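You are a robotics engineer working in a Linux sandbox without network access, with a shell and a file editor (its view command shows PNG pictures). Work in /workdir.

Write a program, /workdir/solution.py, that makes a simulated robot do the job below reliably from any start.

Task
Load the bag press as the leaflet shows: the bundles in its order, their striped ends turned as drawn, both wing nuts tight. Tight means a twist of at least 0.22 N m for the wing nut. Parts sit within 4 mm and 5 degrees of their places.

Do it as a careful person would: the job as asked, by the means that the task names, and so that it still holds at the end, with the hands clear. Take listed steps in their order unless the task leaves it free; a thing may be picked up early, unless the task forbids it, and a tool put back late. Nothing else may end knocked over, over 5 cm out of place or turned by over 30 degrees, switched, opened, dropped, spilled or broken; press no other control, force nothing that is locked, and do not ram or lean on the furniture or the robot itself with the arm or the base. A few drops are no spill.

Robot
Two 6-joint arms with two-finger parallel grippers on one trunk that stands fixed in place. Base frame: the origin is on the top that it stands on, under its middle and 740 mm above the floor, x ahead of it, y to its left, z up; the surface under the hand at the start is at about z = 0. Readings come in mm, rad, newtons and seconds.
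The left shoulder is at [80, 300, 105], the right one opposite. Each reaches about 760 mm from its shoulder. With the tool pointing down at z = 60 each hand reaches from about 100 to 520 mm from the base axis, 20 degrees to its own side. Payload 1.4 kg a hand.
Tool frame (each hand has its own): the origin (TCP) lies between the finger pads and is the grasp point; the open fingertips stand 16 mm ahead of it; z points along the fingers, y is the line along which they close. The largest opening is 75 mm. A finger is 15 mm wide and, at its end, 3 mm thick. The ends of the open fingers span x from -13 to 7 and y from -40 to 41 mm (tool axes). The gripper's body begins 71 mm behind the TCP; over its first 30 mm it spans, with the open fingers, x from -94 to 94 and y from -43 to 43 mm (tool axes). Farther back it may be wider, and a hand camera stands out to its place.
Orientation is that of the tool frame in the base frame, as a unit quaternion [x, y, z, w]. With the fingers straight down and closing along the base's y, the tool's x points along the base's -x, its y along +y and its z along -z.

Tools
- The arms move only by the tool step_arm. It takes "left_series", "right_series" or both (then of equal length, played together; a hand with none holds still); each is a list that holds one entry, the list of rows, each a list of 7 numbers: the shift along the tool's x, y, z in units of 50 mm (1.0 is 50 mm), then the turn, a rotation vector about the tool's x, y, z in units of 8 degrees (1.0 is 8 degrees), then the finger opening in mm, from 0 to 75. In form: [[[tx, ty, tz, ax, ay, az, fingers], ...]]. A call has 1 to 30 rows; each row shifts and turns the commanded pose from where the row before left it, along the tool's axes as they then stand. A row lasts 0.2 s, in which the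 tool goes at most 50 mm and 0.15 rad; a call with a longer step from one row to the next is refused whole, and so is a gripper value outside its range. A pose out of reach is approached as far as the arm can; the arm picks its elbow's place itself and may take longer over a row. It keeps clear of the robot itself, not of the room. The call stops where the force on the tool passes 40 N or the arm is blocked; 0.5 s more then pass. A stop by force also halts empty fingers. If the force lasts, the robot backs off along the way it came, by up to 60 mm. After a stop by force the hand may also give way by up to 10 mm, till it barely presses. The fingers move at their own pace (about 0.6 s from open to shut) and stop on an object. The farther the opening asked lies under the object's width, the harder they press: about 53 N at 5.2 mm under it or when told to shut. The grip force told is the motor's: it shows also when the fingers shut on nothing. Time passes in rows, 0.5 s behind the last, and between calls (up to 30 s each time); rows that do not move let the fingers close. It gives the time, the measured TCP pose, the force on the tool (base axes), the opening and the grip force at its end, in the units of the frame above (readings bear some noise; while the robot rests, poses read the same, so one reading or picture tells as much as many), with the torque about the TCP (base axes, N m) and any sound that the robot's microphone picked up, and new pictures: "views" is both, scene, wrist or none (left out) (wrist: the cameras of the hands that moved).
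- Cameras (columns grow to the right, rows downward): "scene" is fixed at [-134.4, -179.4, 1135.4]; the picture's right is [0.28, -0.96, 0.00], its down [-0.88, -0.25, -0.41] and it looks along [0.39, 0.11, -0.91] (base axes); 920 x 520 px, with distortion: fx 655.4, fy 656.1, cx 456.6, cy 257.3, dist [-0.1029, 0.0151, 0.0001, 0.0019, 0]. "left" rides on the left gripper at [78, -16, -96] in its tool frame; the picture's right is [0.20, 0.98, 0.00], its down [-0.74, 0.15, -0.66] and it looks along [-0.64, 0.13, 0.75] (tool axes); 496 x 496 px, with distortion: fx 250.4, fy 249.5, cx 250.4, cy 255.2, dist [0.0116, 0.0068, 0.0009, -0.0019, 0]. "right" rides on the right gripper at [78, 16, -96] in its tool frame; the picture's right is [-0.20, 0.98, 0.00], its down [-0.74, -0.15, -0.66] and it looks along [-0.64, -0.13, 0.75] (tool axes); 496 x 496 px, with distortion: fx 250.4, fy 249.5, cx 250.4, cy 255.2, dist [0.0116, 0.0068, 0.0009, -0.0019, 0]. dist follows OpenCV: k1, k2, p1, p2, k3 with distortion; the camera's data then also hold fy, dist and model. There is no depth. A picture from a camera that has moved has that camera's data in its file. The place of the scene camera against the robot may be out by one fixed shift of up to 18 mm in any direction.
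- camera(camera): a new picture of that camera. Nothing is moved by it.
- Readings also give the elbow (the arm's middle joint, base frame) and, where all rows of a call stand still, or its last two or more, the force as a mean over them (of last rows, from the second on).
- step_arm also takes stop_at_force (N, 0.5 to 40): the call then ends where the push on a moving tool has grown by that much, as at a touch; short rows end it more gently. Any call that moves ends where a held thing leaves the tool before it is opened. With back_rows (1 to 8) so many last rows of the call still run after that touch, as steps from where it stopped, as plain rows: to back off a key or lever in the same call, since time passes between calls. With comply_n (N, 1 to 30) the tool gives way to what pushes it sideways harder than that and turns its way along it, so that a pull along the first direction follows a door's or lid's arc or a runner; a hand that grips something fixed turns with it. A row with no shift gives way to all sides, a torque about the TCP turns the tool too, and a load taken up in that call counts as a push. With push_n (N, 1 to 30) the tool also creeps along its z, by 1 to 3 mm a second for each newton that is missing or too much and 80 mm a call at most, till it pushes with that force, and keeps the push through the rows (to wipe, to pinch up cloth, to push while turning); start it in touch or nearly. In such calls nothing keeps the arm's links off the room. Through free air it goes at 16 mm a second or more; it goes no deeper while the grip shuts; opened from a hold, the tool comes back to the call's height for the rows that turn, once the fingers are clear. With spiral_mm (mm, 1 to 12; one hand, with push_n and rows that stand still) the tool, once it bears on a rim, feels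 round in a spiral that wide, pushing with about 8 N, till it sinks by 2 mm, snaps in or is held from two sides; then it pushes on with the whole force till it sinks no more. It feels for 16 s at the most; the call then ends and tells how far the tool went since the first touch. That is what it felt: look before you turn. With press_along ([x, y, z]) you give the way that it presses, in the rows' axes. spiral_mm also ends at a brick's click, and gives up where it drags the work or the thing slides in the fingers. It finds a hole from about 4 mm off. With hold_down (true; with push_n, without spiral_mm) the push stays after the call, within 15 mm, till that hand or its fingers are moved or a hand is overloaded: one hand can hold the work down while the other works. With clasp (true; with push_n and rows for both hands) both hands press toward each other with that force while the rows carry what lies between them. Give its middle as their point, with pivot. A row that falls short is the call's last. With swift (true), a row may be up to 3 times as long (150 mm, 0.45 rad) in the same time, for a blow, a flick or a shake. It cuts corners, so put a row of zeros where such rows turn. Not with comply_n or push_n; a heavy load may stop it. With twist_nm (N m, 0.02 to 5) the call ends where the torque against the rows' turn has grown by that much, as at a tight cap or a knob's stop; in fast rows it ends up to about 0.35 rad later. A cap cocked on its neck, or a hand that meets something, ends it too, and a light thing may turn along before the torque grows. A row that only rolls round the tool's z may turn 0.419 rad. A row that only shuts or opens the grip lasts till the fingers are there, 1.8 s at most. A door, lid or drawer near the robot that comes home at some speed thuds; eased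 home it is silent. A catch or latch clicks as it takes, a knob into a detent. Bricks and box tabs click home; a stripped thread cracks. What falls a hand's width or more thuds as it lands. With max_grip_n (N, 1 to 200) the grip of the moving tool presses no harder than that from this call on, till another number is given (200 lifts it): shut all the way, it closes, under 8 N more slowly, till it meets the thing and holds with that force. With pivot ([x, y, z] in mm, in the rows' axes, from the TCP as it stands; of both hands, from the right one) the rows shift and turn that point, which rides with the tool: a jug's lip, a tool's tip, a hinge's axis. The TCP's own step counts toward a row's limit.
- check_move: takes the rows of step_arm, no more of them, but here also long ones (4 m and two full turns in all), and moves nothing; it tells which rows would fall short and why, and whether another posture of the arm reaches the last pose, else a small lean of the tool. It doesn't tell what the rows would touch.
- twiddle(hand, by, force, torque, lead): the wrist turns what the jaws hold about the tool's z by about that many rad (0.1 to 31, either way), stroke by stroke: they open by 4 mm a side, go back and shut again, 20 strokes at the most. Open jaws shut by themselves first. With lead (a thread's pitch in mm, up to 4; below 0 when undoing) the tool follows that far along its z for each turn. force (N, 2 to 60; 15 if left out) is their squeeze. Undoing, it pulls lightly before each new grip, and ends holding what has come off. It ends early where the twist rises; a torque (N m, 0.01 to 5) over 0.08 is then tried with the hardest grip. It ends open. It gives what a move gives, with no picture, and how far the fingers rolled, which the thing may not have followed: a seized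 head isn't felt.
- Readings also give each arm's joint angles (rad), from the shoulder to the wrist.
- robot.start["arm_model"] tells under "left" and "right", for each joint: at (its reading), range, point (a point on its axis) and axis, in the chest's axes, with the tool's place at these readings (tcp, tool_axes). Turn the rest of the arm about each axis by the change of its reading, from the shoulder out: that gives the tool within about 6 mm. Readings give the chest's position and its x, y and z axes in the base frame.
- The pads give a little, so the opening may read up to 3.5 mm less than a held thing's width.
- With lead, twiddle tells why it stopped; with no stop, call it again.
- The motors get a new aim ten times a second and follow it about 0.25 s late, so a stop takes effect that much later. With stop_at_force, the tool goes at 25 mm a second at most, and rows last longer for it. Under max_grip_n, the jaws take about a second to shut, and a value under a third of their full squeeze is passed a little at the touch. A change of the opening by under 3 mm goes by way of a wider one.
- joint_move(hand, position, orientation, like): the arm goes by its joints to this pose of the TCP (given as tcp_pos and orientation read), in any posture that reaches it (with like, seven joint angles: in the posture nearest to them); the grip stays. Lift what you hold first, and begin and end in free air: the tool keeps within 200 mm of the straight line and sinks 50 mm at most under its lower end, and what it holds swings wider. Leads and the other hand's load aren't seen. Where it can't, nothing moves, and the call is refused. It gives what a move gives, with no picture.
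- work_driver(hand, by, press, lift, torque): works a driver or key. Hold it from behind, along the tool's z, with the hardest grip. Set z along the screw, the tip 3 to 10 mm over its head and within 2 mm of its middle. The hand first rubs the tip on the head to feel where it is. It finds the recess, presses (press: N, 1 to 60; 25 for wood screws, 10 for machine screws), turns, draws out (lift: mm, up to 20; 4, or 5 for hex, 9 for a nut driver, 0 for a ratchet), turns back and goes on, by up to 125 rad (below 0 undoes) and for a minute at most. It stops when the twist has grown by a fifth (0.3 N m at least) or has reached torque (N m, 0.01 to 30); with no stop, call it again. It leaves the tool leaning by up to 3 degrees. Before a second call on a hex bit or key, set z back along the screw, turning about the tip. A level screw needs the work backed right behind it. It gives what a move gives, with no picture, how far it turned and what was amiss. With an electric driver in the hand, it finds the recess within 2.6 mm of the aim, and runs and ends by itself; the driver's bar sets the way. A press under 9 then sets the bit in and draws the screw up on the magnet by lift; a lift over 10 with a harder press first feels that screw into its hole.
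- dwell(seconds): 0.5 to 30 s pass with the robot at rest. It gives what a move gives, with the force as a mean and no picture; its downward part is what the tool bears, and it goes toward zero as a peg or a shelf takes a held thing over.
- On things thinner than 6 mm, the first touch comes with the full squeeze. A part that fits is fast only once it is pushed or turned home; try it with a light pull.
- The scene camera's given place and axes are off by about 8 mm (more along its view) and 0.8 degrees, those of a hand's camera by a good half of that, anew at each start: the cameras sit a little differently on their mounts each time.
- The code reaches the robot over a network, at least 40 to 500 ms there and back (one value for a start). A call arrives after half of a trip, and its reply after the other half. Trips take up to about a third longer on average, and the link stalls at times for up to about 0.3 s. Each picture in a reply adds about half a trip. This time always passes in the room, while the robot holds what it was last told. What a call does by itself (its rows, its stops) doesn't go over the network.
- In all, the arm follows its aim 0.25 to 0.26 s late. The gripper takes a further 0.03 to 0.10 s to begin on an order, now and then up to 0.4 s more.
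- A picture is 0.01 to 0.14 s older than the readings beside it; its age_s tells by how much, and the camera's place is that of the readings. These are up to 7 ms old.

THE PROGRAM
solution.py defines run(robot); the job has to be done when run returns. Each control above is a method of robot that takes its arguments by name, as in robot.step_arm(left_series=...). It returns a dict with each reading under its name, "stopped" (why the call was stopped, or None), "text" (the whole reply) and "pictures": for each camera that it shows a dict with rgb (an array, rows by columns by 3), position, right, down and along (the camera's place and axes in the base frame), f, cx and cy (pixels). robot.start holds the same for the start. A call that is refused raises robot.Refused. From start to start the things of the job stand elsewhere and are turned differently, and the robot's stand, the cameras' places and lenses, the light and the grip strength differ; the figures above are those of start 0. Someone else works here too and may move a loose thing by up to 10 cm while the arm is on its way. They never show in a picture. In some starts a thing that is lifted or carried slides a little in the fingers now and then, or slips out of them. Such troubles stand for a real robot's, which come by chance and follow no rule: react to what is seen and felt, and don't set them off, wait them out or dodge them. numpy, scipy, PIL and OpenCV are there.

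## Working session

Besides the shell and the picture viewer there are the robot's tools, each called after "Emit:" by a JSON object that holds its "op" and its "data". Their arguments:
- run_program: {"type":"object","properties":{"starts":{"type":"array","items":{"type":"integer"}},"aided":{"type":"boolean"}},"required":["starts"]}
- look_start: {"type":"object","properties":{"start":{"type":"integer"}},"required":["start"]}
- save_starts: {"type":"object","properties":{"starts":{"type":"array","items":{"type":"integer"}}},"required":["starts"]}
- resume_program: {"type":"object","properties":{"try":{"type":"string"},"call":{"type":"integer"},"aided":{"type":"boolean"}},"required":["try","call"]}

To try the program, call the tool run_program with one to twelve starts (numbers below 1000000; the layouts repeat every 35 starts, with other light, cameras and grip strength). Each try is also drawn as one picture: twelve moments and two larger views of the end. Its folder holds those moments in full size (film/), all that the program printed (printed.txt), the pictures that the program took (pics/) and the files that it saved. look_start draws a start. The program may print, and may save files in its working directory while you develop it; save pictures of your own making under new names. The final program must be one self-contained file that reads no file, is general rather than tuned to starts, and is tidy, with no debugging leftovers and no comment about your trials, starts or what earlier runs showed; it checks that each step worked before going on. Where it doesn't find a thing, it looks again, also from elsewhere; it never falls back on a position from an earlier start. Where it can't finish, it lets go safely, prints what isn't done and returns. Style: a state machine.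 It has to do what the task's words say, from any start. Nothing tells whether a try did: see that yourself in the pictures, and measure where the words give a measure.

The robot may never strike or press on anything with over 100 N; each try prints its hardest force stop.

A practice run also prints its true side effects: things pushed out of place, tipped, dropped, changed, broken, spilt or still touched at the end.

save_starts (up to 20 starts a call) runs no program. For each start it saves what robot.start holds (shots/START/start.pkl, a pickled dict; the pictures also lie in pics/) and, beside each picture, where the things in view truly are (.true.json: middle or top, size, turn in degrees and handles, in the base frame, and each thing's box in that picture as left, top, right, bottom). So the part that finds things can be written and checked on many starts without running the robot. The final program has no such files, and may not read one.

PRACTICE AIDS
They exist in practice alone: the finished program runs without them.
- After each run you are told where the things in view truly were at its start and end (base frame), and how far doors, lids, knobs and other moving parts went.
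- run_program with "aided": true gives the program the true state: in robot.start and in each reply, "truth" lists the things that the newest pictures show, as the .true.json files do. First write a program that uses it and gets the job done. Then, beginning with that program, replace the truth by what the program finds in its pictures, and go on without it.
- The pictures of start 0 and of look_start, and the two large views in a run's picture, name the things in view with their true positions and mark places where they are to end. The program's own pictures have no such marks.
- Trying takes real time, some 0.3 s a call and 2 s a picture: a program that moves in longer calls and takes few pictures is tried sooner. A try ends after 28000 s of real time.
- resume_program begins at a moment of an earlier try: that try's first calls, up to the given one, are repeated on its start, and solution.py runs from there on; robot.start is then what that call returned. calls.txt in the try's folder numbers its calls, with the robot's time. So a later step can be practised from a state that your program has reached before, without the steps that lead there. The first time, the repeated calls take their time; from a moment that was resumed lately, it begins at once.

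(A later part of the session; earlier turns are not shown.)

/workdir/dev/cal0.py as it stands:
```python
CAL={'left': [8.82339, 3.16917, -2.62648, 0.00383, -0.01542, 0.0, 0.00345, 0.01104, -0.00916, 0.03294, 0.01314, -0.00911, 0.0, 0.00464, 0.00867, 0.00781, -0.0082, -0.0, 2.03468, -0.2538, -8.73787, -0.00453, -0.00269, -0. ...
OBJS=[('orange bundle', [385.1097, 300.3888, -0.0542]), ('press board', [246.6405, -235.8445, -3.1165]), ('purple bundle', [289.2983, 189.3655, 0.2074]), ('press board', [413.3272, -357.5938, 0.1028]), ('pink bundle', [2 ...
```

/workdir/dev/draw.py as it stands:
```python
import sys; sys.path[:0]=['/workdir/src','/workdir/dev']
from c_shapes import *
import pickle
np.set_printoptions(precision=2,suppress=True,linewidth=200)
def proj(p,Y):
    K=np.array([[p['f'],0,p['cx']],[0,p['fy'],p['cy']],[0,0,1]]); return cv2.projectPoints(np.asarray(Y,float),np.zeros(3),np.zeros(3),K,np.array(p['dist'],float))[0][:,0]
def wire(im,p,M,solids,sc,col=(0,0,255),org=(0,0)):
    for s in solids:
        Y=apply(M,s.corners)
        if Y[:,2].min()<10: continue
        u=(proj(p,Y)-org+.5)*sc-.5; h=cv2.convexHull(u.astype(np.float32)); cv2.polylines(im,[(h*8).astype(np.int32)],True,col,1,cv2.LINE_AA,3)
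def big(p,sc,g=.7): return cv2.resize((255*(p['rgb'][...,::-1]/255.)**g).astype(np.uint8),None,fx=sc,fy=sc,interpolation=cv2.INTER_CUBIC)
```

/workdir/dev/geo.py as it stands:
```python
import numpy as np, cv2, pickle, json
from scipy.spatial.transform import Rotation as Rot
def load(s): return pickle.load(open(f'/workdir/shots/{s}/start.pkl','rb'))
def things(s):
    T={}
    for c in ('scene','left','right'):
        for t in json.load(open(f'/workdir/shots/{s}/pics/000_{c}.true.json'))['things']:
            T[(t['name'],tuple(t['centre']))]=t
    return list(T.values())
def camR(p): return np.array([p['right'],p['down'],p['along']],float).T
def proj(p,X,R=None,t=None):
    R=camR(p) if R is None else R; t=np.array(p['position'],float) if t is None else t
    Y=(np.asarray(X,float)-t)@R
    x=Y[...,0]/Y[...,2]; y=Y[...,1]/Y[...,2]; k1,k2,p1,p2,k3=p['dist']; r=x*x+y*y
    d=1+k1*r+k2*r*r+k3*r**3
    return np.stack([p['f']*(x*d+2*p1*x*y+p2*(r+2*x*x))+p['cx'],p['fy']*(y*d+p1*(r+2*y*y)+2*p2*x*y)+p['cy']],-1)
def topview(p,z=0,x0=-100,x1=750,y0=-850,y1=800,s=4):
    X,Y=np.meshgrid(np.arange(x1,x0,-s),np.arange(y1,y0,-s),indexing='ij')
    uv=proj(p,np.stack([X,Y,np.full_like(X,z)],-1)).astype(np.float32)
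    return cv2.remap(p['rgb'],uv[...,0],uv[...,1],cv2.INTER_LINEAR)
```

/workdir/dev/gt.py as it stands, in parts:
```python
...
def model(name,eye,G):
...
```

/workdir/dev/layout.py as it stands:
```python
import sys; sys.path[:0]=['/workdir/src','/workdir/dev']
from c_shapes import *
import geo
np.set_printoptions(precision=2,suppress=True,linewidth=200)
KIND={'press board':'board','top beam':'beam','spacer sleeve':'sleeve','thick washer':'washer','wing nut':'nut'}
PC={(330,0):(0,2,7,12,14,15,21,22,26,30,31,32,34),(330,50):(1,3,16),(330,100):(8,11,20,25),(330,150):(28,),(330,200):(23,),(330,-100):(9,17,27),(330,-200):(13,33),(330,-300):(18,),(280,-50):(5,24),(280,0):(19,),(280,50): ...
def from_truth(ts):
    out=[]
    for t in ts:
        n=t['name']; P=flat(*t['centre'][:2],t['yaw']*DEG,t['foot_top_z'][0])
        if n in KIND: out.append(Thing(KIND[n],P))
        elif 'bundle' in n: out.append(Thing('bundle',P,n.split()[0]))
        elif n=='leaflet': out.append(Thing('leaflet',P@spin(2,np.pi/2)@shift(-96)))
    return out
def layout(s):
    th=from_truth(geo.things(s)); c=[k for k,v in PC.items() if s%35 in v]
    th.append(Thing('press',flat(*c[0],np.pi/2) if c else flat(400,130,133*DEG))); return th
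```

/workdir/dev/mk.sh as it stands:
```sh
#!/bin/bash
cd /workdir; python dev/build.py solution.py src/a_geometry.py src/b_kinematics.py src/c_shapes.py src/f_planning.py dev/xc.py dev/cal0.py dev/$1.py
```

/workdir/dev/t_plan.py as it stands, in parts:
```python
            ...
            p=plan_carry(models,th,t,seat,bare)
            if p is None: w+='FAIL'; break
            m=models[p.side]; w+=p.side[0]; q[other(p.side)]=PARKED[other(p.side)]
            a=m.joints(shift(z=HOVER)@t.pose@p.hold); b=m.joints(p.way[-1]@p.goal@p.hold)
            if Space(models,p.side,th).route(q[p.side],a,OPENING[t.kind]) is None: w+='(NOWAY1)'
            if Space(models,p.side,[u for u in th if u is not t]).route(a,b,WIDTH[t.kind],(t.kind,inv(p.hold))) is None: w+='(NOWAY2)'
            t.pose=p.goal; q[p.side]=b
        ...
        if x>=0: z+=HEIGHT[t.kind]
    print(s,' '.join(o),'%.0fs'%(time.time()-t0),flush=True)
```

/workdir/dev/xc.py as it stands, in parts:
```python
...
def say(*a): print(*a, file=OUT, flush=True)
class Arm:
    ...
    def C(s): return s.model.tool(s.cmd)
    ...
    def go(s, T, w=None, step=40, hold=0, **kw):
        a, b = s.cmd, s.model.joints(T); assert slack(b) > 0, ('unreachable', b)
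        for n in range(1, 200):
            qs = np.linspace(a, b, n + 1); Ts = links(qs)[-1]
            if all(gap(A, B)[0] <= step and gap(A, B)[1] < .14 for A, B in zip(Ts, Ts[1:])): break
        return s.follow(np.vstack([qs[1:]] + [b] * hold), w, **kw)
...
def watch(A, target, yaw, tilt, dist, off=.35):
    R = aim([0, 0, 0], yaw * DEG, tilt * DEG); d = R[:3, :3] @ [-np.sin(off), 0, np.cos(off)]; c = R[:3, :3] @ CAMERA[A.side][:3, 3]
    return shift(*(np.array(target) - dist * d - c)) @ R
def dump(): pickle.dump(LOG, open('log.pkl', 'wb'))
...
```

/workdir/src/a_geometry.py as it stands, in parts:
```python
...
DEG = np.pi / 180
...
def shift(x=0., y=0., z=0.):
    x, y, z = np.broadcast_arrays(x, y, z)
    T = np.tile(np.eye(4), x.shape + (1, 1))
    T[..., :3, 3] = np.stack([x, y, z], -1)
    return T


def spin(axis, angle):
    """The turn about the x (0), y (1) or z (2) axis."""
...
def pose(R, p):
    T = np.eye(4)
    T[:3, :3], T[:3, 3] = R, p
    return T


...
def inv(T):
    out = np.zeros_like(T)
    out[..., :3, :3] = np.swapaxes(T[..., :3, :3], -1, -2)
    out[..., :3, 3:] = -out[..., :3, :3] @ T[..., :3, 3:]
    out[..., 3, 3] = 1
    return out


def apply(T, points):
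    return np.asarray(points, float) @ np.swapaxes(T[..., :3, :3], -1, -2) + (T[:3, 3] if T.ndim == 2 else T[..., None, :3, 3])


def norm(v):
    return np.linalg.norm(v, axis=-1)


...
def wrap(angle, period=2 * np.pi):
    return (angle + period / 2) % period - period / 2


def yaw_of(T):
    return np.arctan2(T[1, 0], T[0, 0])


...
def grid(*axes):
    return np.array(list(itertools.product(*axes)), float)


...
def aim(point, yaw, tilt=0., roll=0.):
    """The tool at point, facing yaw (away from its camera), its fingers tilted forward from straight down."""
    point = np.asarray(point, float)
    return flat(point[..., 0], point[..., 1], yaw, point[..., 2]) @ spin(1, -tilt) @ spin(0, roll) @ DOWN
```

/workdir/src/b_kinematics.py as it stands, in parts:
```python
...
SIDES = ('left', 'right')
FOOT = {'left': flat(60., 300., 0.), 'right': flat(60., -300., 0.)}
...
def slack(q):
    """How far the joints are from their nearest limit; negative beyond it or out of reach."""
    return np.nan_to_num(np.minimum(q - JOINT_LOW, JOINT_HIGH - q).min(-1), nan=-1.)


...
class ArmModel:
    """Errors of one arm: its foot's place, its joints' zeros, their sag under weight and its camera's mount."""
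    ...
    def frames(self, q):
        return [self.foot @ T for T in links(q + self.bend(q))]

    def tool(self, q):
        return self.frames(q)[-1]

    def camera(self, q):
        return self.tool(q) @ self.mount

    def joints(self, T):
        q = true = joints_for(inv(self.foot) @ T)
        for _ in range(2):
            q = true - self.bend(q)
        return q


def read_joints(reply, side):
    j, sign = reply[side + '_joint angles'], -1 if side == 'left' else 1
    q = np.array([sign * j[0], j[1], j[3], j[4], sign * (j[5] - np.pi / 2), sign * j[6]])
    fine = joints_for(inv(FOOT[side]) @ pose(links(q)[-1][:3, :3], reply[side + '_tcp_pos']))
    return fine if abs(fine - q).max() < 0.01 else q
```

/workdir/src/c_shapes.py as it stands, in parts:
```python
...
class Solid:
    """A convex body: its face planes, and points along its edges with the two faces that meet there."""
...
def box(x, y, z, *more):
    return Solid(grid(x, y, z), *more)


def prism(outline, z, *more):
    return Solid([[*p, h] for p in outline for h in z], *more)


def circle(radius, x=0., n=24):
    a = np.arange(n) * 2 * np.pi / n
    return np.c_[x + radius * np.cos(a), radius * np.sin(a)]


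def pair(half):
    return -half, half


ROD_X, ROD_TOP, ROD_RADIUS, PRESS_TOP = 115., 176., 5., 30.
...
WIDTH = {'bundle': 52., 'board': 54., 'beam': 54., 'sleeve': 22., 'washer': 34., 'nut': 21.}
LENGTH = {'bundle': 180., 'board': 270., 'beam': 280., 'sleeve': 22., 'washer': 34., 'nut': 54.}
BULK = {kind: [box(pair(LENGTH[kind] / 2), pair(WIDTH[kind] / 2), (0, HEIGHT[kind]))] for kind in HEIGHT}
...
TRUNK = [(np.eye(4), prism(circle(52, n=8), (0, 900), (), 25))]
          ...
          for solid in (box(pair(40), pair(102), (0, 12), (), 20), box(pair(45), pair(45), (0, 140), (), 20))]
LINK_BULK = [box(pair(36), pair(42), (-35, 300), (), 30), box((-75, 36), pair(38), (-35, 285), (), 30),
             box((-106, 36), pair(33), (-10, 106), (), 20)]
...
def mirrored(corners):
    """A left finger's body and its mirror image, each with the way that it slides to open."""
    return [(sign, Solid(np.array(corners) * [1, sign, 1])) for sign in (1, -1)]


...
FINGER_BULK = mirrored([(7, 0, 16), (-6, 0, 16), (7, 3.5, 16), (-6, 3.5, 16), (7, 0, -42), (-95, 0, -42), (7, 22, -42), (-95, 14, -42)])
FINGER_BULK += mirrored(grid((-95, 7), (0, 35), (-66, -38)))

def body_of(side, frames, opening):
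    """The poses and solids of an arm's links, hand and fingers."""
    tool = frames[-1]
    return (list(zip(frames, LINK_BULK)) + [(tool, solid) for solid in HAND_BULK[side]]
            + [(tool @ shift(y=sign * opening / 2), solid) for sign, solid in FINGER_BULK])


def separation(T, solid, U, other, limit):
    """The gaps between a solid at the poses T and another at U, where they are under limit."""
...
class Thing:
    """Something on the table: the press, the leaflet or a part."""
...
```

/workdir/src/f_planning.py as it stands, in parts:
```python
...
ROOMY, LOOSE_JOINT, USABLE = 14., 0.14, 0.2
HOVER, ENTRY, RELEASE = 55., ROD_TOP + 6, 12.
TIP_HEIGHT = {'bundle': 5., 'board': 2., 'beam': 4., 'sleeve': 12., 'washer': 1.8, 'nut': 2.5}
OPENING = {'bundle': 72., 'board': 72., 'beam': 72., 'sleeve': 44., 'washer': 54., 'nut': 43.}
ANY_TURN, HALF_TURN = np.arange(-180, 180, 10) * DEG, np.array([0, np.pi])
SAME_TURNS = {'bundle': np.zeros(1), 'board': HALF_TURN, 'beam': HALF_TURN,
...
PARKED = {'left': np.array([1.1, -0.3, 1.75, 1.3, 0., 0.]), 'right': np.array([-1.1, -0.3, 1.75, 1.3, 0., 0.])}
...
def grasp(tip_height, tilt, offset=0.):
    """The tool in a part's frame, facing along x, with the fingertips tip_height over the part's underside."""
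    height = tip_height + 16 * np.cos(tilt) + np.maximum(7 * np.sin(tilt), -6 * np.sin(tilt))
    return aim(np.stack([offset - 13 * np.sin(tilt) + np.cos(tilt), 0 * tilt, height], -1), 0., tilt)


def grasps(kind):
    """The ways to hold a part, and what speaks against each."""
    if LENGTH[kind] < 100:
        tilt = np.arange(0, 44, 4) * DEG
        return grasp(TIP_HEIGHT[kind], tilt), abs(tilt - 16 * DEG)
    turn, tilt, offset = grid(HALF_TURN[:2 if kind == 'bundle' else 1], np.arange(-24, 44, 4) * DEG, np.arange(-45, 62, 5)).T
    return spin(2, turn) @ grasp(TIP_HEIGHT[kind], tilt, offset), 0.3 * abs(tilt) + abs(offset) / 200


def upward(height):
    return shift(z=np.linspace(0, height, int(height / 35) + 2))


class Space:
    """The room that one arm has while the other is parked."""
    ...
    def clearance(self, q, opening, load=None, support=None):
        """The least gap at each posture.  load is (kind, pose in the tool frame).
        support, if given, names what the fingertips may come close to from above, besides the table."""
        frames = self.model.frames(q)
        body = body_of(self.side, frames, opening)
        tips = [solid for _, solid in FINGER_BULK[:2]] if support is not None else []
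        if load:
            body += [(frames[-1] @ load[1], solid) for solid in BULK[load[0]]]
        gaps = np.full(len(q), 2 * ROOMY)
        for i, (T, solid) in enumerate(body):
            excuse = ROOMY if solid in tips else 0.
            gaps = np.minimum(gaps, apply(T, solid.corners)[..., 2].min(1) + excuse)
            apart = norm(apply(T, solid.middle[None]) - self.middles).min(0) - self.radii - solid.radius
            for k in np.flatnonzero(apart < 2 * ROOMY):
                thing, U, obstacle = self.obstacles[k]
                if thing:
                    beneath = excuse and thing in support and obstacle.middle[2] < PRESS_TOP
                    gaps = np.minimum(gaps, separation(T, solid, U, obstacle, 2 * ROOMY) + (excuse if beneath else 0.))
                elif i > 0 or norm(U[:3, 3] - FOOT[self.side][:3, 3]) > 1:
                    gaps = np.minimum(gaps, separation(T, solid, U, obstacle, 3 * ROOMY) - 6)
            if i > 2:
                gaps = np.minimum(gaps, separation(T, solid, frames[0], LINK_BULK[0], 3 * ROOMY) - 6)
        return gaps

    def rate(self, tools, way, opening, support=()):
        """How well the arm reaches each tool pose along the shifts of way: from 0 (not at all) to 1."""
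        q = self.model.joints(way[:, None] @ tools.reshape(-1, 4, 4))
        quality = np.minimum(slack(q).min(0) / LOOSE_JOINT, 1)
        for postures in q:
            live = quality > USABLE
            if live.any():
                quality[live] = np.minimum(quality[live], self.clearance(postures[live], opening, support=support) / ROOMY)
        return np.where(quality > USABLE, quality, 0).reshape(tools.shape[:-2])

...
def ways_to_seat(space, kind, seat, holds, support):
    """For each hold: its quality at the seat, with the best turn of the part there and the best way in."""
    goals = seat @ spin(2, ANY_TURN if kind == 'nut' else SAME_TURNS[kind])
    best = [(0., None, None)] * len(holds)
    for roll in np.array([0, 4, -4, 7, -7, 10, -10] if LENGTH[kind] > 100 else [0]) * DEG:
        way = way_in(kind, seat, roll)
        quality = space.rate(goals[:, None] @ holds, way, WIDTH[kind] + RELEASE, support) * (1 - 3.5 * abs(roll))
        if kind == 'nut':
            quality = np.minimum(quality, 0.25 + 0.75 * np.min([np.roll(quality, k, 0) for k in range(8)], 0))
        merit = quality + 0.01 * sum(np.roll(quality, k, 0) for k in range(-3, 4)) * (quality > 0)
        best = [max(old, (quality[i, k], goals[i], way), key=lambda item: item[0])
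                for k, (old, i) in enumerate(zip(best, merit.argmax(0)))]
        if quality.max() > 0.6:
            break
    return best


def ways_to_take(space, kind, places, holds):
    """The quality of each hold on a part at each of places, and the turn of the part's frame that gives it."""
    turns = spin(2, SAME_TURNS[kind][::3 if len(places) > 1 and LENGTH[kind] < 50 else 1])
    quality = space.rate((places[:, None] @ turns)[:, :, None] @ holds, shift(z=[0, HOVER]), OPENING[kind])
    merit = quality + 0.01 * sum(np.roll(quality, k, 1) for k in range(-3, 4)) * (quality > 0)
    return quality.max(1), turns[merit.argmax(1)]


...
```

```bash
cd /workdir; cat > tmp/t.py <<'E'
import sys; sys.path[:0]=['/workdir/dev','/workdir/src']
from layout import *
from f_planning import *
import f_planning
models={sd:ArmModel(sd) for sd in SIDES}
for s in range(35):
    th=layout(s); press=th[-1]
    for t in th:
        if t.kind not in('sleeve','washer','nut'): continue
        rest=[u for u in th if u is not t and u.kind not in('bundle','board','beam')]+[Thing('beam',press.pose@shift(z=108))]
        tl=np.arange(-24,48,4)*DEG; H=grasp(TIP_HEIGHT[t.kind],tl); Q=np.array([ways_to_take(Space(models,sd,rest),t.kind,t.pose[None],H)[0][0] for sd in SIDES])
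        if Q[:,9:].max()<.45:
            near=min([(norm(u.pose[:2,3]-t.pose[:2,3]),u.kind) for u in rest if u.kind in('sleeve','washer','nut')])
            print(s,t.kind,t.pose[:2,3],'rel',(t.pose-press.pose)[:2,3],round(yaw_of(t.pose)/DEG),'near %d'%near[0],[''.join(str(int(v*9.9)) for v in q) for q in Q])
E
python tmp/t.py
```

```text
0 sleeve [421. -54.] rel [ 91. -54.] 66 near 199 ['666650000003222233', '000354444433332222']
0 nut [ 243. -143.] rel [ -87. -143.] 100 near 146 ['000000000222220222', '420032202200000222']
1 sleeve [416. 119.] rel [86. 69.] 103 near 131 ['889887520000000000', '000000000000000000']
2 sleeve [386. -52.] rel [ 56. -52.] 147 near 92 ['000000000000000000', '000000000000000000']
3 sleeve [387.  79.] rel [57. 29.] 32 near 64 ['000000000000000000', '000000000000000000']
3 nut [424. 135.] rel [94. 85.] 33 near 67 ['000000000000000000', '000000000000000000']
3 nut [446.  53.] rel [116.   3.] 31 near 64 ['000000000000000000', '000000000000000000']
4 washer [ 29. 178.] rel [-201.  178.] -42 near 101 ['000000000000000000', '000000000000000000']
4 nut [51. 79.] rel [-179.   79.] -106 near 65 ['000000000000000000', '000000000000000000']
5 sleeve [ 362. -126.] rel [ 82. -76.] 90 near 60 ['664000000000000000', '047763000000000000']
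6 washer [455.  57.] rel [ 55. -73.] 179 near 67 ['000000000000000000', '000000000000000000']
6 nut [507.  14.] rel [ 107. -116.] -13 near 67 ['000000000000000000', '000000000000000000']
8 nut [437. 179.] rel [107.  79.] -44 near 104 ['000000000000000000', '000000000000000000']
10 nut [75. 56.] rel [-205.    6.] 70 near 153 ['000000000000000000', '000000000000000000']
11 nut [455. 163.] rel [125.  63.] 137 near 68 ['000000200000000000', '000000000000000000']
13 nut [ 415. -128.] rel [85. 72.] -106 near 70 ['220000000000000000', '000022000000000000']
13 nut [ 436. -212.] rel [106. -12.] 150 near 74 ['000000000000000000', '000000000000000000']
14 sleeve [421.  -6.] rel [91. -6.] -157 near 81 ['479975500443333322', '248866633332222333']
15 nut [455. -51.] rel [125. -51.] 36 near 216 ['000000000000000000', '000000000000000000']
18 washer [ 239. -295.] rel [-91.   5.] 4 near 86 ['000000000000000000', '222644540000000000']
18 nut [564. -98.] rel [234. 202.] -158 near 342 ['000000000000000000', '000000000000000000']
18 nut [ 185. -407.] rel [-145. -107.] 175 near 79 ['000000000000000000', '000003000000000000']
19 nut [ 153. -212.] rel [-127. -212.] -42 near 177 ['000000000000000000', '300000000000000000']
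21 nut [92. 70.] rel [-238.   70.] 3 near 126 ['000000000000000000', '002698763000000000']
22 nut [  83. -116.] rel [-247. -116.] 112 near 236 ['000000000000000000', '000000000000000000']
23 washer [251. 184.] rel [-79. -16.] 12 near 57 ['000000000000000000', '000000000000000000']
23 nut [511. 429.] rel [181. 229.] 103 near 159 ['000444433332200000', '000000000000000000']
24 washer [ 131. -217.] rel [-149. -167.] -109 near 119 ['000000000000000000', '000000000000000000']
24 nut [  97. -102.] rel [-183.  -52.] 111 near 119 ['000000000000000000', '000000000000000000']
25 nut [439.  59.] rel [109. -41.] 24 near 83 ['000000000000000000', '000000000000000000']
26 washer [424. -58.] rel [ 94. -58.] -20 near 85 ['000020000003333333', '999988653333333333']
26 nut [112. 165.] rel [-218.  165.] -15 near 263 ['003333433222000000', '333333432000022222']
26 nut [461.  19.] rel [131.  19.] -40 near 85 ['000000000000000000', '000000000000000000']
27 nut [432. -96.] rel [102.   4.] -154 near 97 ['000000000000000000', '000000000000000000']
28 sleeve [414.  75.] rel [ 84. -75.] 22 near 176 ['777666442000000000', '655200000000000000']
28 washer [245. 295.] rel [-85. 145.] 48 near 160 ['775554000000000003', '000000000000000000']
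28 nut [522. 215.] rel [192.  65.] 77 near 176 ['223444432222000000', '000000000000000000']
29 washer [167. 266.] rel [-113.  166.] -148 near 238 ['665330000000000000', '000000000000000000']
30 nut [419.   6.] rel [89.  6.] 114 near 76 ['000000000000000000', '000234430000000000']
32 sleeve [ 44. -82.] rel [-286.  -82.] 157 near 102 ['666500000000000000', '000000000000000000']
32 washer [269.  44.] rel [-61.  44.] -116 near 95 ['000000000000000000', '000000000000000000']
32 washer [89. 10.] rel [-241.   10.] -87 near 88 ['000000000000000000', '220002000000000000']
33 nut [ 411. -108.] rel [81. 92.] 87 near 111 ['000000000000000000', '000000000000000000']
33 nut [ 414. -279.] rel [ 84. -79.] -97 near 62 ['000000000000000000', '000000000000000000']
34 nut [451. -94.] rel [121. -94.] 30 near 132 ['000000000000000000', '000000000000000000']
```

```bash
cd /workdir; cat > dev/x6.py <<'E'
def run(robot):
    L, R = Arm(robot, 'left', CAL['left']), Arm(robot, 'right', CAL['right'])
    try:
        L.go(aim([380, 300, 230], 0, 25 * DEG), tag='up'); R.go(aim([380, -300, 230], 0, 25 * DEG), tag='up')
        for A, tg, yaw, tilt, dist in ((R, [590, -200, 100], 75, 35, 330), (R, [570, -30, 110], 25, 40, 330), (R, [560, -60, 130], 5, 50, 300), (R, [0, 0, 30], 125, 20, 380), (R, [60, -300, 0], 60, -10, 330)):
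            W = watch(A, tg, yaw, tilt, dist, .3); say(W[:3, 3], slack(A.model.joints(W)))
            if tg[0] == 60: W = aim([230, -190, 150], 100 * DEG, 0)
            if slack(A.model.joints(W)) > 0: A.go(W, hold=1, views='wrist', tag='watch')
        R.go(R.model.tool(PARKED['right']))
        for A, tg, yaw, tilt, dist in ((L, [600, 200, 100], -75, 35, 330), (L, [580, 30, 110], -25, 40, 330), (L, [0, 0, 30], -125, 20, 380), (L, [60, -300, 60], -105, 45, 450)):
            W = watch(A, tg, yaw, tilt, dist, .3); say(W[:3, 3], slack(A.model.joints(W)))
            if slack(A.model.joints(W)) > 0: A.go(W, hold=1, views='wrist', tag='watch')
    finally: dump()
E
dev/mk.sh x6; cat > tmp/t.py <<'E'
import sys; sys.path[:0]=['dev','src']
from draw import *
from layout import layout
from cal0 import *
M={s:ArmModel(s,np.array(CAL[s])) for s in SIDES}; ims=[]; leaf=[t for t in layout(0) if t.kind=='leaflet'][0]
for tag,s,c,r in pickle.load(open(sys.argv[1]+'/log.pkl','rb')):
    if tag!='watch': continue
    p=r['pictures'][s]; im=big(p,1,.7); C=inv(M[s].camera(read_joints(r,s)))
    wire(im,p,C@leaf.pose,BULK['leaflet'],1)
    for T,b in TRUNK: wire(im,p,C@T,[b],1,(0,255,255))
    ims.append(im[:400][::-1,::-1])
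ims+=[ims[0]*0]*(9-len(ims))
cv2.imwrite('tmp/a.png',np.vstack([np.hstack(ims[i:i+3]) for i in (0,3,6)]))
E
```

```text
(no output)
```

Emit:
{"op": "run_program", "data": {"starts": [0], "aided": true}}

```text
start 0: the program ran to its end; ended at 20 s after 8 calls; force stops 0; side effects: none; picture: runs/016_start0/film.png
truly, at the start (base frame, mm): orange bundle middle [385.0, 299.0, 10.0], turned -3.0 degrees; press board middle [247.0, -235.0, 5.0], turned -179.0 degrees; purple bundle middle [289.0, 188.0, 10.0], turned 12.0 degrees; press board middle [413.0, -356.0, 5.0], turned 6.0 degrees; pink bundle middle [268.0, 394.0, 10.0], turned -168.0 degrees; top beam middle [298.0, -488.0, 9.0], turned -162.0 degrees; spacer sleeve middle [421.0, -54.0, 15.0], turned 66.0 degrees; spacer sleeve middle [412.0, 217.0, 15.0], turned -18.0 degrees; thick washer middle [97.0, -145.0, 4.0], turned -83.0 degrees; thick washer middle [175.0, 31.0, 4.0], turned 167.0 degrees; wing nut middle [211.0, 96.0, 13.0], turned -10.0 degrees; wing nut middle [243.0, -143.0, 13.0], turned 100.0 degrees; blotting paper ream middle [650.0, 440.0, 15.0], turned -88.0 degrees; leaflet middle [595.0, -1.0, 133.0], turned -99.0 degrees
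truly, at the end (base frame, mm): orange bundle middle [385.0, 299.0, 10.0], turned -3.0 degrees; press board middle [247.0, -235.0, 5.0], turned -179.0 degrees; purple bundle middle [289.0, 188.0, 10.0], turned 12.0 degrees; press board middle [413.0, -356.0, 5.0], turned 6.0 degrees; pink bundle middle [268.0, 394.0, 10.0], turned -168.0 degrees; top beam middle [298.0, -488.0, 9.0], turned -162.0 degrees; spacer sleeve middle [421.0, -54.0, 15.0], turned 66.0 degrees; spacer sleeve middle [412.0, 217.0, 15.0], turned -18.0 degrees; thick washer middle [97.0, -145.0, 4.0], turned -83.0 degrees; thick washer middle [175.0, 31.0, 4.0], turned 167.0 degrees; wing nut middle [211.0, 96.0, 13.0], turned -10.0 degrees; wing nut middle [243.0, -143.0, 13.0], turned 100.0 degrees
```

```bash
cd /workdir; python tmp/t.py $(ls -d runs/*|tail -1); grep '^\[' $(ls -d runs/*|tail -1)/out.txt
```

```text
[ 568.77 -341.05  268.91] -1.0
[ 435.45 -110.4   265.91] 0.49770037847211324
[409.   -89.27 244.84] 0.7561673051032576
[ 83.89 -91.92 269.67] -0.10203322179281882
[  83.46 -291.36  219.66] -0.42330034395497673
[579.16 340.76 268.2 ] -1.0
[445.97 110.48 265.24] 0.45214168613602634
[ 84.04  91.6  268.89] -0.13473429355753597
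[146.81 -39.01 257.08] 0.5178374873626084
```

View /workdir/tmp/a.png

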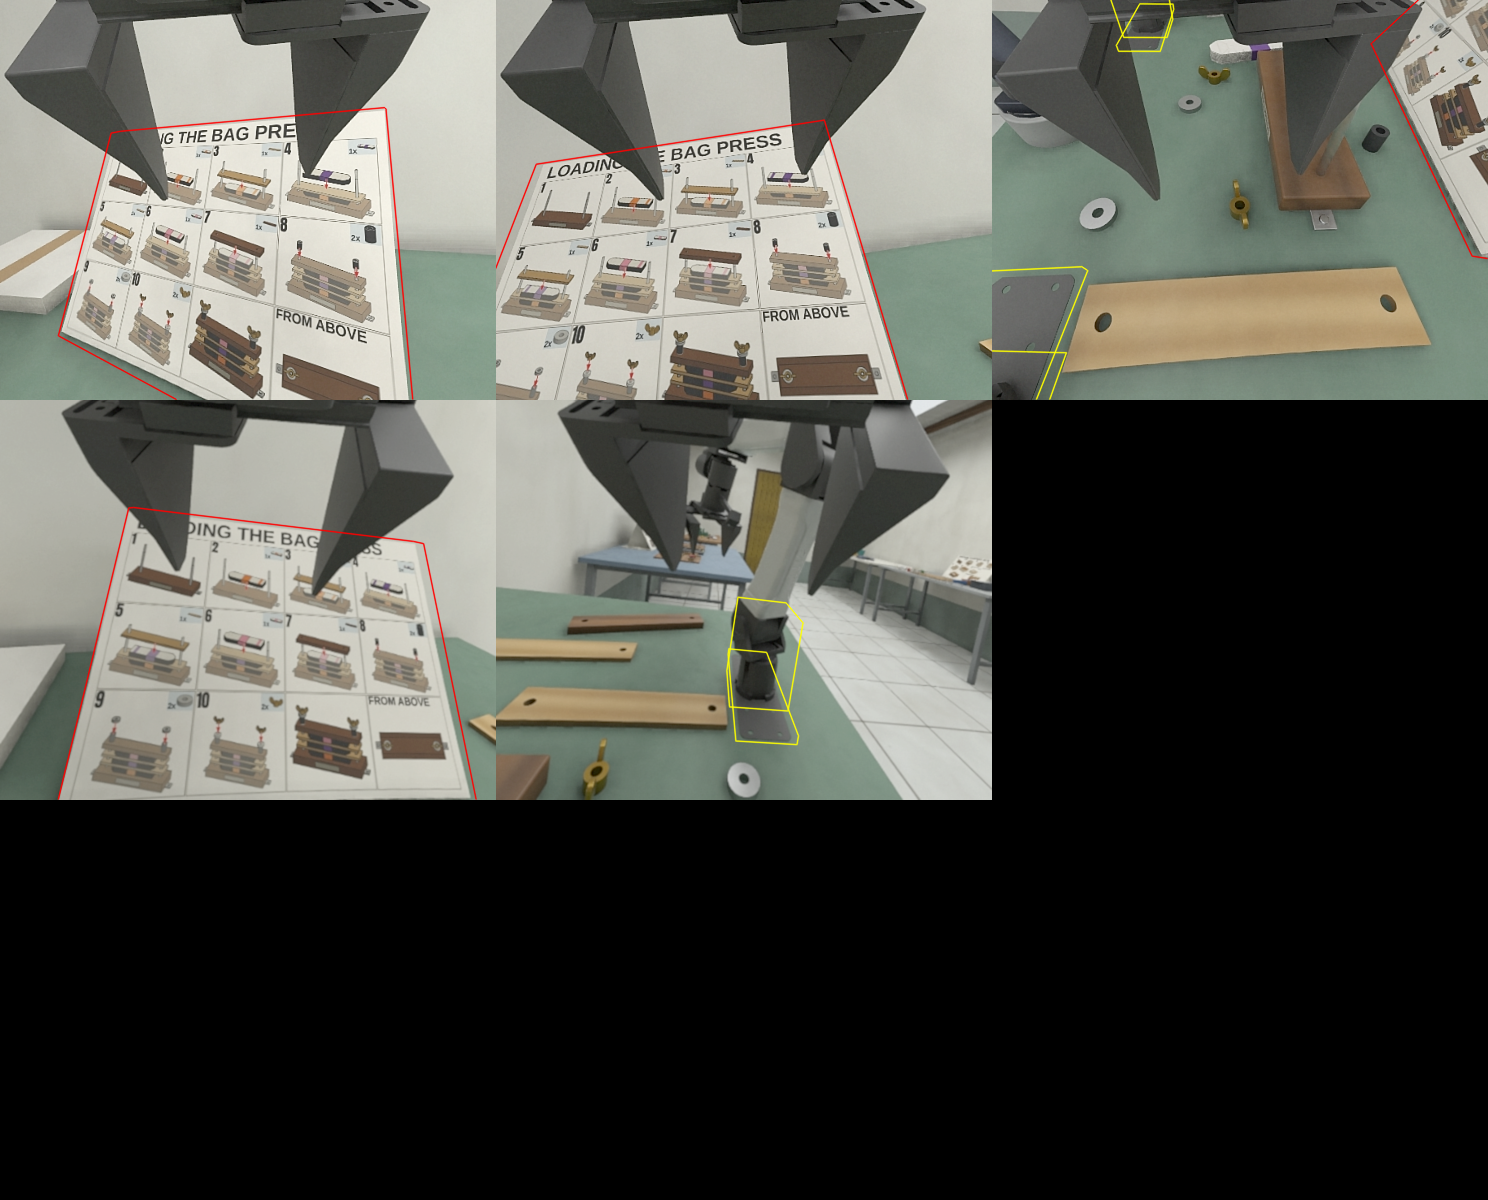

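```bash
cd /workdir; cat > tmp/t.py <<'E'
import sys; sys.path[:0]=['dev','src']
from draw import *
import geo
ims=[]
rings=[prism(circle(r),(z,z+.1)) for r,z in ((45,0),(45,30),(30,100),(30,300))]
for s in (0,5,9,13):
    p=geo.load(s)['pictures']['scene']; C=inv(pose(geo.camR(p),p['position'])); u=proj(p,apply(C,[[0,0,100]]))[0]; print(p['position'],u)
    im=big(p,3,.6); wire(im,p,C,rings,3); im=cv2.copyMakeBorder(im,300,300,300,300,0); x,y=np.clip((u*3+300).astype(int),230,[im.shape[1]-230,im.shape[0]-230]); ims.append(im[y-225:y+225,x-225:x+225])
out=[np.hstack(ims)]; ims=[]
for st in (0,1,3,12):
    L=pickle.load(open(f'runs/005_start{st}/log.pkl','rb')); objs,Ts,g=pickle.load(open(f'runs/005_start{st}/gt.pkl','rb')); V=[r['pictures'][sd] for sd,_,r in L if sd in r['pictures']]
    for p,T in zip(V,Ts):
        Y=apply(inv(T),[[0,0,30]]); u=proj(p,Y)[0]
        if Y[0,2]>50 and 50<u[0]<446 and 30<u[1]<215:
            im=big(p,2,.6); wire(im,p,inv(T),rings,2); im=cv2.copyMakeBorder(im,300,300,300,300,0); x,y=(u*2+300).astype(int); ims.append((Y[0,2]-abs(T[0,3]),im[y-225:y+225,x-225:x+225]))
ims=[i for _,i in sorted(ims,key=lambda a:a[0])][:4]; ims+=[ims[0]*0]*(4-len(ims)); out.append(np.hstack(ims))
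cv2.imwrite('tmp/a.png',np.vstack(out))
E
python tmp/t.py
```

```text
[-134.4 -179.4 1135.4] [370.63 421.17]
[-260.8  459.6  873.9] [531.76 340.41]
[  13.1 -155.1 1170.8] [363.63 406.51]
[  61.9 -158.8 1242.9] [372.84 395.21]
```

View /workdir/tmp/a.png

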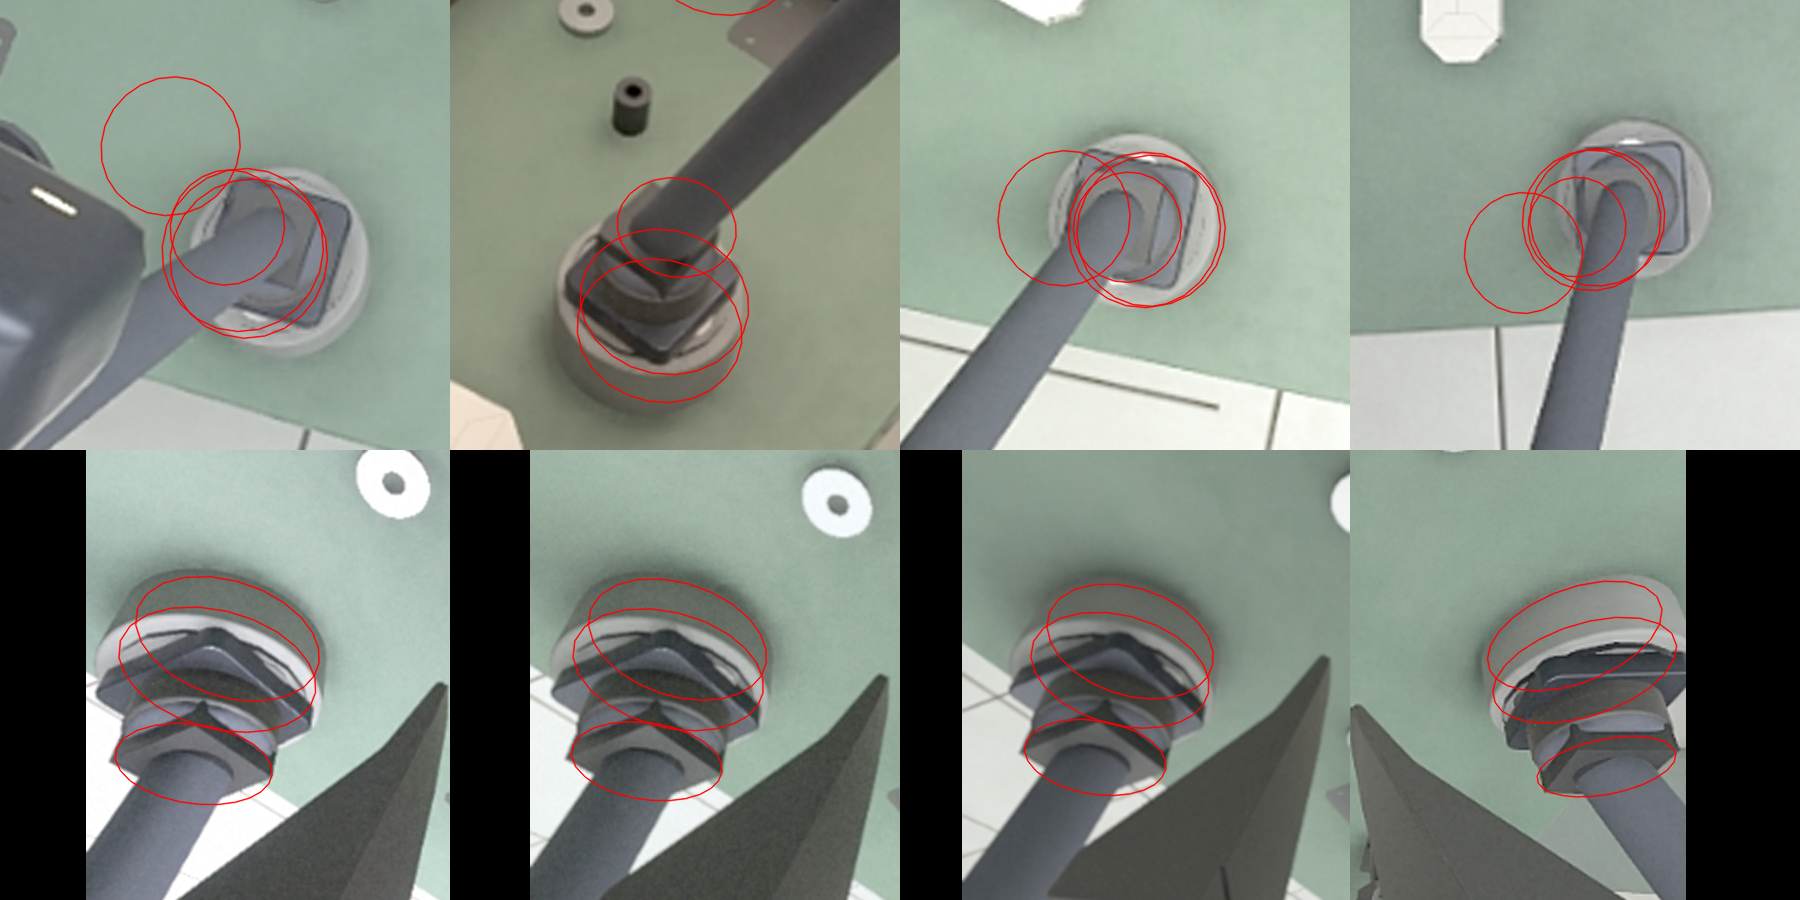

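```bash
cd /workdir; python - <<'E'
s=open('src/c_shapes.py').read()
a=s.index("BULK['leaflet']"); b=s.index("LINK_BULK = ")
s=s[:a]+'''BULK['leaflet'] = [Solid([[x, y, z] for y in pair(211) for x, z in ((-1, 0), (195, 0), (147, 267), (160, 267))], (), 20)]

TRUNK = [(np.eye(4), solid) for solid in (
    prism(circle(52, n=12), (0, 50), (), 20), prism(circle(36, n=8), (50, 105), (), 20),
    Solid([[*p, z] for x, z in ((0, 105), (-100, 700)) for p in circle(22, x, 6)], (), 20))]
TRUNK += [(FOOT[side], solid) for side in SIDES
          for solid in (box(pair(38), pair(101), (-10, 2), (), 20), prism(circle(46, n=8), (0, 140), (), 20))]
'''+s[b:]
s=s.replace("FINGER_BULK += mirrored(grid((-95, 7), (0, 35), (-66, -38)))","FINGER_BULK += mirrored([(x, y, z) for x, y in ((7, 0), (7, 35), (-95, 0), (-95, 27)) for z in (-66, -39)])")
open('src/c_shapes.py','w').write(s)
s=open('src/f_planning.py').read()
s=s.replace("OPENING = {'bundle': 72., 'board': 72., 'beam': 72., 'sleeve': 44., 'washer': 54., 'nut': 43.}\n","")
s=s.replace("HOVER, ENTRY, RELEASE = 55., ROD_TOP + 6, 12.","HOVER, ENTRY, SPARE = 55., ROD_TOP + 6, 15.")
s=s.replace('''        tilt = np.arange(0, 44, 4) * DEG
        return grasp(TIP_HEIGHT[kind], tilt), abs(tilt - 16 * DEG)
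''','''        turn, tilt = grid([0, -12, 12, -22, 22, 90, 82, 98] if kind == 'nut' else [0], np.arange(-20, 48, 4)).T * DEG
        crosswise = turn > 1
        return (spin(2, turn) @ grasp(TIP_HEIGHT[kind] + 4 * crosswise, tilt),
                0.6 * abs(tilt - 12 * DEG) + abs(wrap(turn, np.pi / 2)) + 0.5 * crosswise)
''')
s=s.replace('''def upward(height):''','''def span(kind, hold):
    """How wide the part is between the fingers."""
    return np.where((kind == 'nut') & (abs(hold[..., 0, 1]) > 0.7), LENGTH[kind], WIDTH[kind])


def upward(height):''')
s=s.replace('''        quality = np.minimum(slack(q).min(0) / LOOSE_JOINT, 1)
''','''        opening = np.broadcast_to(opening, tools.shape[:-2]).ravel()
        quality = np.minimum(slack(q).min(0) / LOOSE_JOINT, 1)
''').replace("self.clearance(postures[live], opening, support=support)","self.clearance(postures[live], opening[live], support=support)")
s=s.replace("WIDTH[kind] + RELEASE","span(kind, holds) + SPARE").replace("shift(z=[0, HOVER]), OPENING[kind])","shift(z=[0, HOVER]), span(kind, holds) + SPARE)")
s=s.replace("gaps = np.minimum(gaps, separation(T, solid, U, obstacle, 3 * ROOMY) - 6)","gaps = np.minimum(gaps, separation(T, solid, U, obstacle, 2 * ROOMY + 2) - 2)")
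s=s.replace("gaps = np.minimum(gaps, separation(T, solid, frames[0], LINK_BULK[0], 3 * ROOMY) - 6)","gaps = np.minimum(gaps, separation(T, solid, frames[0], LINK_BULK[0], 2 * ROOMY))")
open('src/f_planning.py','w').write(s)
s=open('dev/t_plan.py').read().replace("OPENING[t.kind]","span(t.kind,p.hold)+SPARE").replace("a,b,WIDTH[t.kind]","a,b,span(t.kind,p.hold)")
s=s.replace("for s in range(35):","for s in (map(int,sys.argv[2:]) if sys.argv[2:] else range(35)):").replace("    print(s,' '.join(o)","    if 'FAIL' in str(o) or 'NOWAY' in str(o): print(s,' '.join(o)").replace("w+='FAIL'","w+='FAIL%s'%t.pose[:2,3]")
open('dev/t_plan.py','w').write(s)
E
export OMP_NUM_THREADS=1; python dev/t_plan.py 0 $(seq 0 17) > tmp/p0.txt & python dev/t_plan.py 0 $(seq 18 34) > tmp/p1.txt; wait; cat tmp/p0.txt tmp/p1.txt
```

```text
2 or:l bo:r pu:ll bo:r pi:l be:r sl:FAIL[386. -52.] sl:l wa:r wa:l nu:r nu:r 5s
3 or:l bo:r pu:l bo:r pi:ll be:r sl:r sl:FAIL[387.  79.] wa:r wa:l nu:l nu:ll 10s
4 or:l bo:r pu:ll bo:r(NOWAY2) pi:ll be:r sl:r sl:l wa:r wa:r(NOWAY1) nu:r nu:l 11s
6 or:l bo:l pu:ll bo:l pi:FAIL[639. 335.] be:l sl:l sl:l wa:FAIL[455.  57.] wa:l nu:FAIL[507.  14.] nu:l 4s
20 or:l bo:l pu:ll bo:r pi:l be:r sl:l sl:l wa:r wa:l nu:r nu:r(NOWAY1)l 9s
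24 or:l bo:r pu:l bo:r pi:ll be:r sl:l sl:l wa:l(NOWAY2) wa:l nu:r nu:l 9s
29 or:l bo:l pu:ll bo:r pi:ll be:r sl:r sl:l wa:l wa:l(NOWAY1) nu:r nu:l 8s
32 or:ll bo:r pu:ll bo:r pi:l be:r sl:r sl:r wa:FAIL[269.  44.] wa:l nu:r nu:l 6s
```

```bash
cd /workdir; cat > tmp/t.py <<'E'
import sys; sys.path[:0]=['dev','src']
from draw import *
from layout import layout
import geo
ims=[]
for s,c in ((2,(386,-52)),(3,(387,79)),(32,(269,44)),(6,(480,60))):
    p=geo.load(s)['pictures']['scene']; C=inv(pose(geo.camR(p),p['position'])); u=proj(p,apply(C,[[*c,10]]))[0]
    im=big(p,2,.7)
    for t in layout(s): wire(im,p,C@t.pose,BULK[t.kind],2)
    im=cv2.copyMakeBorder(im,300,300,300,300,0); x,y=(u*2+300).astype(int); ims.append(im[y-225:y+225,x-225:x+225])
cv2.imwrite('tmp/a.png',np.hstack(ims))
E
python tmp/t.py
```

```text
(no output)
```

View /workdir/tmp/a.png

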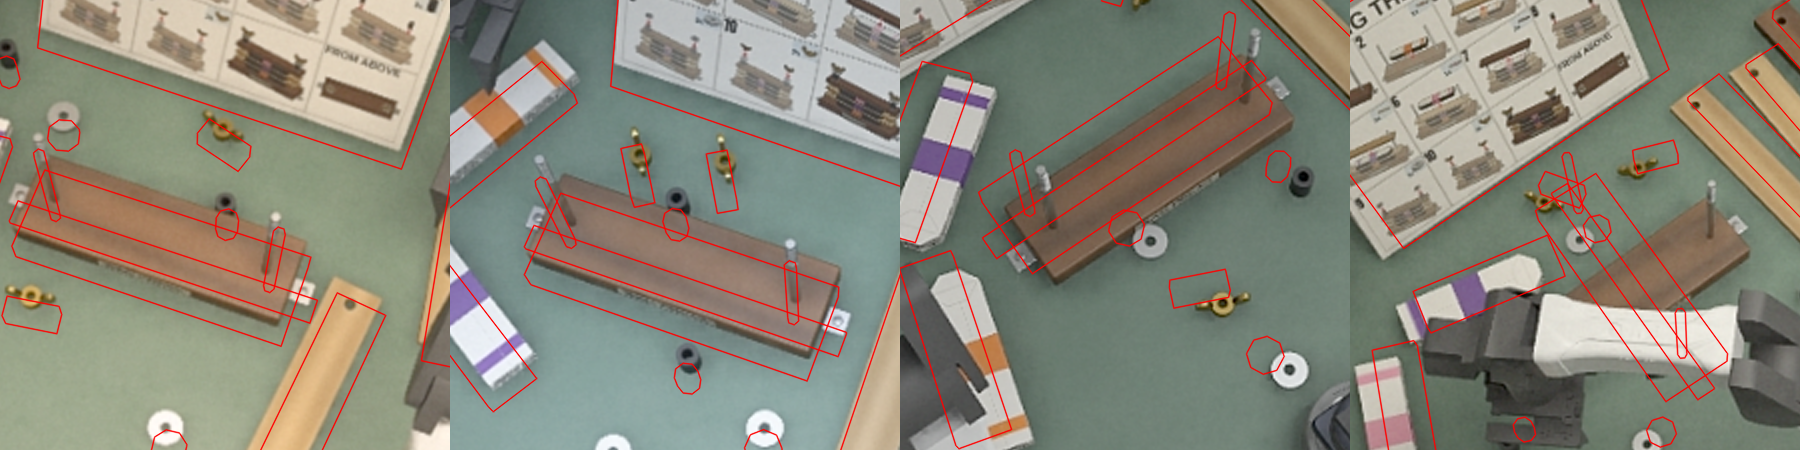

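```bash
cd /workdir; cat > tmp/t.py <<'E'
import sys; sys.path[:0]=['/workdir/dev','/workdir/src']
from layout import *
from f_planning import *
import geo
p=geo.load(6)['pictures']['scene']
models={sd:ArmModel(sd) for sd in SIDES}
names='upper fore wrist body box motor lens stalk f1 f2 c1 c2'.split()
for s,c in ((2,(386,-52)),(3,(387,79)),(32,(269,44))):
  for stack in (0,1):
    th=layout(s); press=th[-1]; t=min(th,key=lambda t:norm(t.pose[:2,3]-c))
    rest=[u for u in th if u is not t and (not stack or u.kind not in('bundle','board','beam'))]+[Thing('beam',press.pose@shift(z=z)) for z in (50,80,108) if stack]
    best=[]
    for sd in SIDES:
        sp=Space(models,sd,rest); g=grid(np.arange(-180,180,10)*DEG,np.arange(-24,48,4)*DEG,[-3,0,3]); T=t.pose@spin(2,g[:,0]-yaw_of(t.pose))@grasp(TIP_HEIGHT[t.kind],g[:,1],g[:,2])
        q=models[sd].joints(T); ok=(slack(q)>.03)&(slack(models[sd].joints(shift(z=35)@T))>.03); cl=sp.clearance(q[ok],WIDTH[t.kind]+10,support=())
        for k in np.argsort(-cl)[:2]:
            F=models[sd].frames(q[ok][k:k+1]); w=sorted((round(float(separation(A,a,U,o,30)[0]),1),n,u.kind if u else 'robot') for n,(A,a) in list(zip(names,body_of(sd,F,WIDTH[t.kind]+10)))[2:] for u,U,o in sp.obstacles)[:2]
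            best.append((sd[0],(g[ok][k]/[DEG,DEG,1]).round().tolist(),w))
    print(s,t.kind,stack); [print('    ',b) for b in best]
for t in layout(6): print(t,t.pose[:2,3],round(yaw_of(t.pose)/DEG),end='; ')
E
python tmp/t.py
```

```text
2 sleeve 0
     ('l', [0.0, 8.0, 3.0], [(5.9, 'f1', 'press'), (5.9, 'f2', 'press')])
     ('l', [0.0, 12.0, 3.0], [(4.8, 'f1', 'press'), (4.8, 'f2', 'press')])
     ('r', [0.0, 0.0, 3.0], [(8.0, 'f1', 'press'), (8.0, 'f2', 'press')])
     ('r', [0.0, -4.0, 3.0], [(7.8, 'f1', 'press'), (7.8, 'f2', 'press')])
2 sleeve 1
     ('l', [0.0, 8.0, -3.0], [(-0.1, 'f1', 'press'), (-0.1, 'f2', 'press')])
     ('l', [0.0, 8.0, 0.0], [(-0.6, 'lens', 'beam'), (0.7, 'stalk', 'beam')])
     ('r', [-10.0, -8.0, 3.0], [(4.3, 'f2', 'press'), (5.8, 'lens', 'beam')])
     ('r', [-10.0, -8.0, 0.0], [(1.4, 'f2', 'press'), (5.8, 'lens', 'beam')])
3 sleeve 0
     ('l', [0.0, 4.0, 3.0], [(6.9, 'f2', 'nut'), (7.5, 'f1', 'press')])
     ('l', [0.0, 8.0, 3.0], [(6.1, 'f1', 'press'), (6.1, 'f2', 'press')])
     ('r', [0.0, 16.0, 3.0], [(4.7, 'f1', 'press'), (4.7, 'f2', 'press')])
     ('r', [0.0, 20.0, 3.0], [(3.6, 'f1', 'press'), (3.6, 'f2', 'press')])
3 sleeve 1
     ('l', [10.0, -8.0, 3.0], [(4.4, 'f2', 'nut'), (5.0, 'f1', 'nut')])
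     ('l', [0.0, -8.0, 0.0], [(3.4, 'f2', 'nut'), (5.6, 'f1', 'press')])
     ('r', [0.0, 16.0, -3.0], [(-2.5, 'body', 'beam'), (-2.5, 'stalk', 'beam')])
     ('r', [0.0, 16.0, 0.0], [(-3.1, 'stalk', 'beam'), (-0.8, 'body', 'beam')])
32 washer 0
     ('l', [-170.0, -4.0, 3.0], [(8.2, 'f1', 'press'), (9.0, 'f2', 'nut')])
     ('l', [-170.0, 0.0, 3.0], [(6.7, 'f1', 'press'), (12.3, 'f2', 'nut')])
     ('r', [-180.0, 0.0, 3.0], [(13.0, 'f1', 'press'), (13.0, 'f2', 'press')])
     ('r', [-180.0, -4.0, 3.0], [(11.0, 'f1', 'nut'), (12.6, 'f1', 'press')])
32 washer 1
     ('l', [0.0, 44.0, -3.0], [(4.1, 'c1', 'beam'), (4.1, 'c2', 'beam')])
     ('l', [0.0, 44.0, 0.0], [(1.1, 'c1', 'beam'), (1.1, 'c2', 'beam')])
     ('r', [0.0, 44.0, -3.0], [(4.1, 'c1', 'beam'), (4.1, 'c2', 'beam')])
     ('r', [0.0, 44.0, 0.0], [(1.1, 'c1', 'beam'), (1.1, 'c2', 'beam')])
orange bundle [463. 472.] -67; board [250. -75.] -41; purple bundle [574. 152.] 33; board [ 186. -127.] -45; pink bundle [639. 335.] -68; beam [ 156. -208.] 136; sleeve [162.  90.] 154; sleeve [494. 330.] 133; washer [455.  57.] 179; washer [333. 306.] -86; nut [507.  14.] -13; nut [397. -49.] -156; leaflet [548.94 -35.31] -44; press [400. 130.] 133; 
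```

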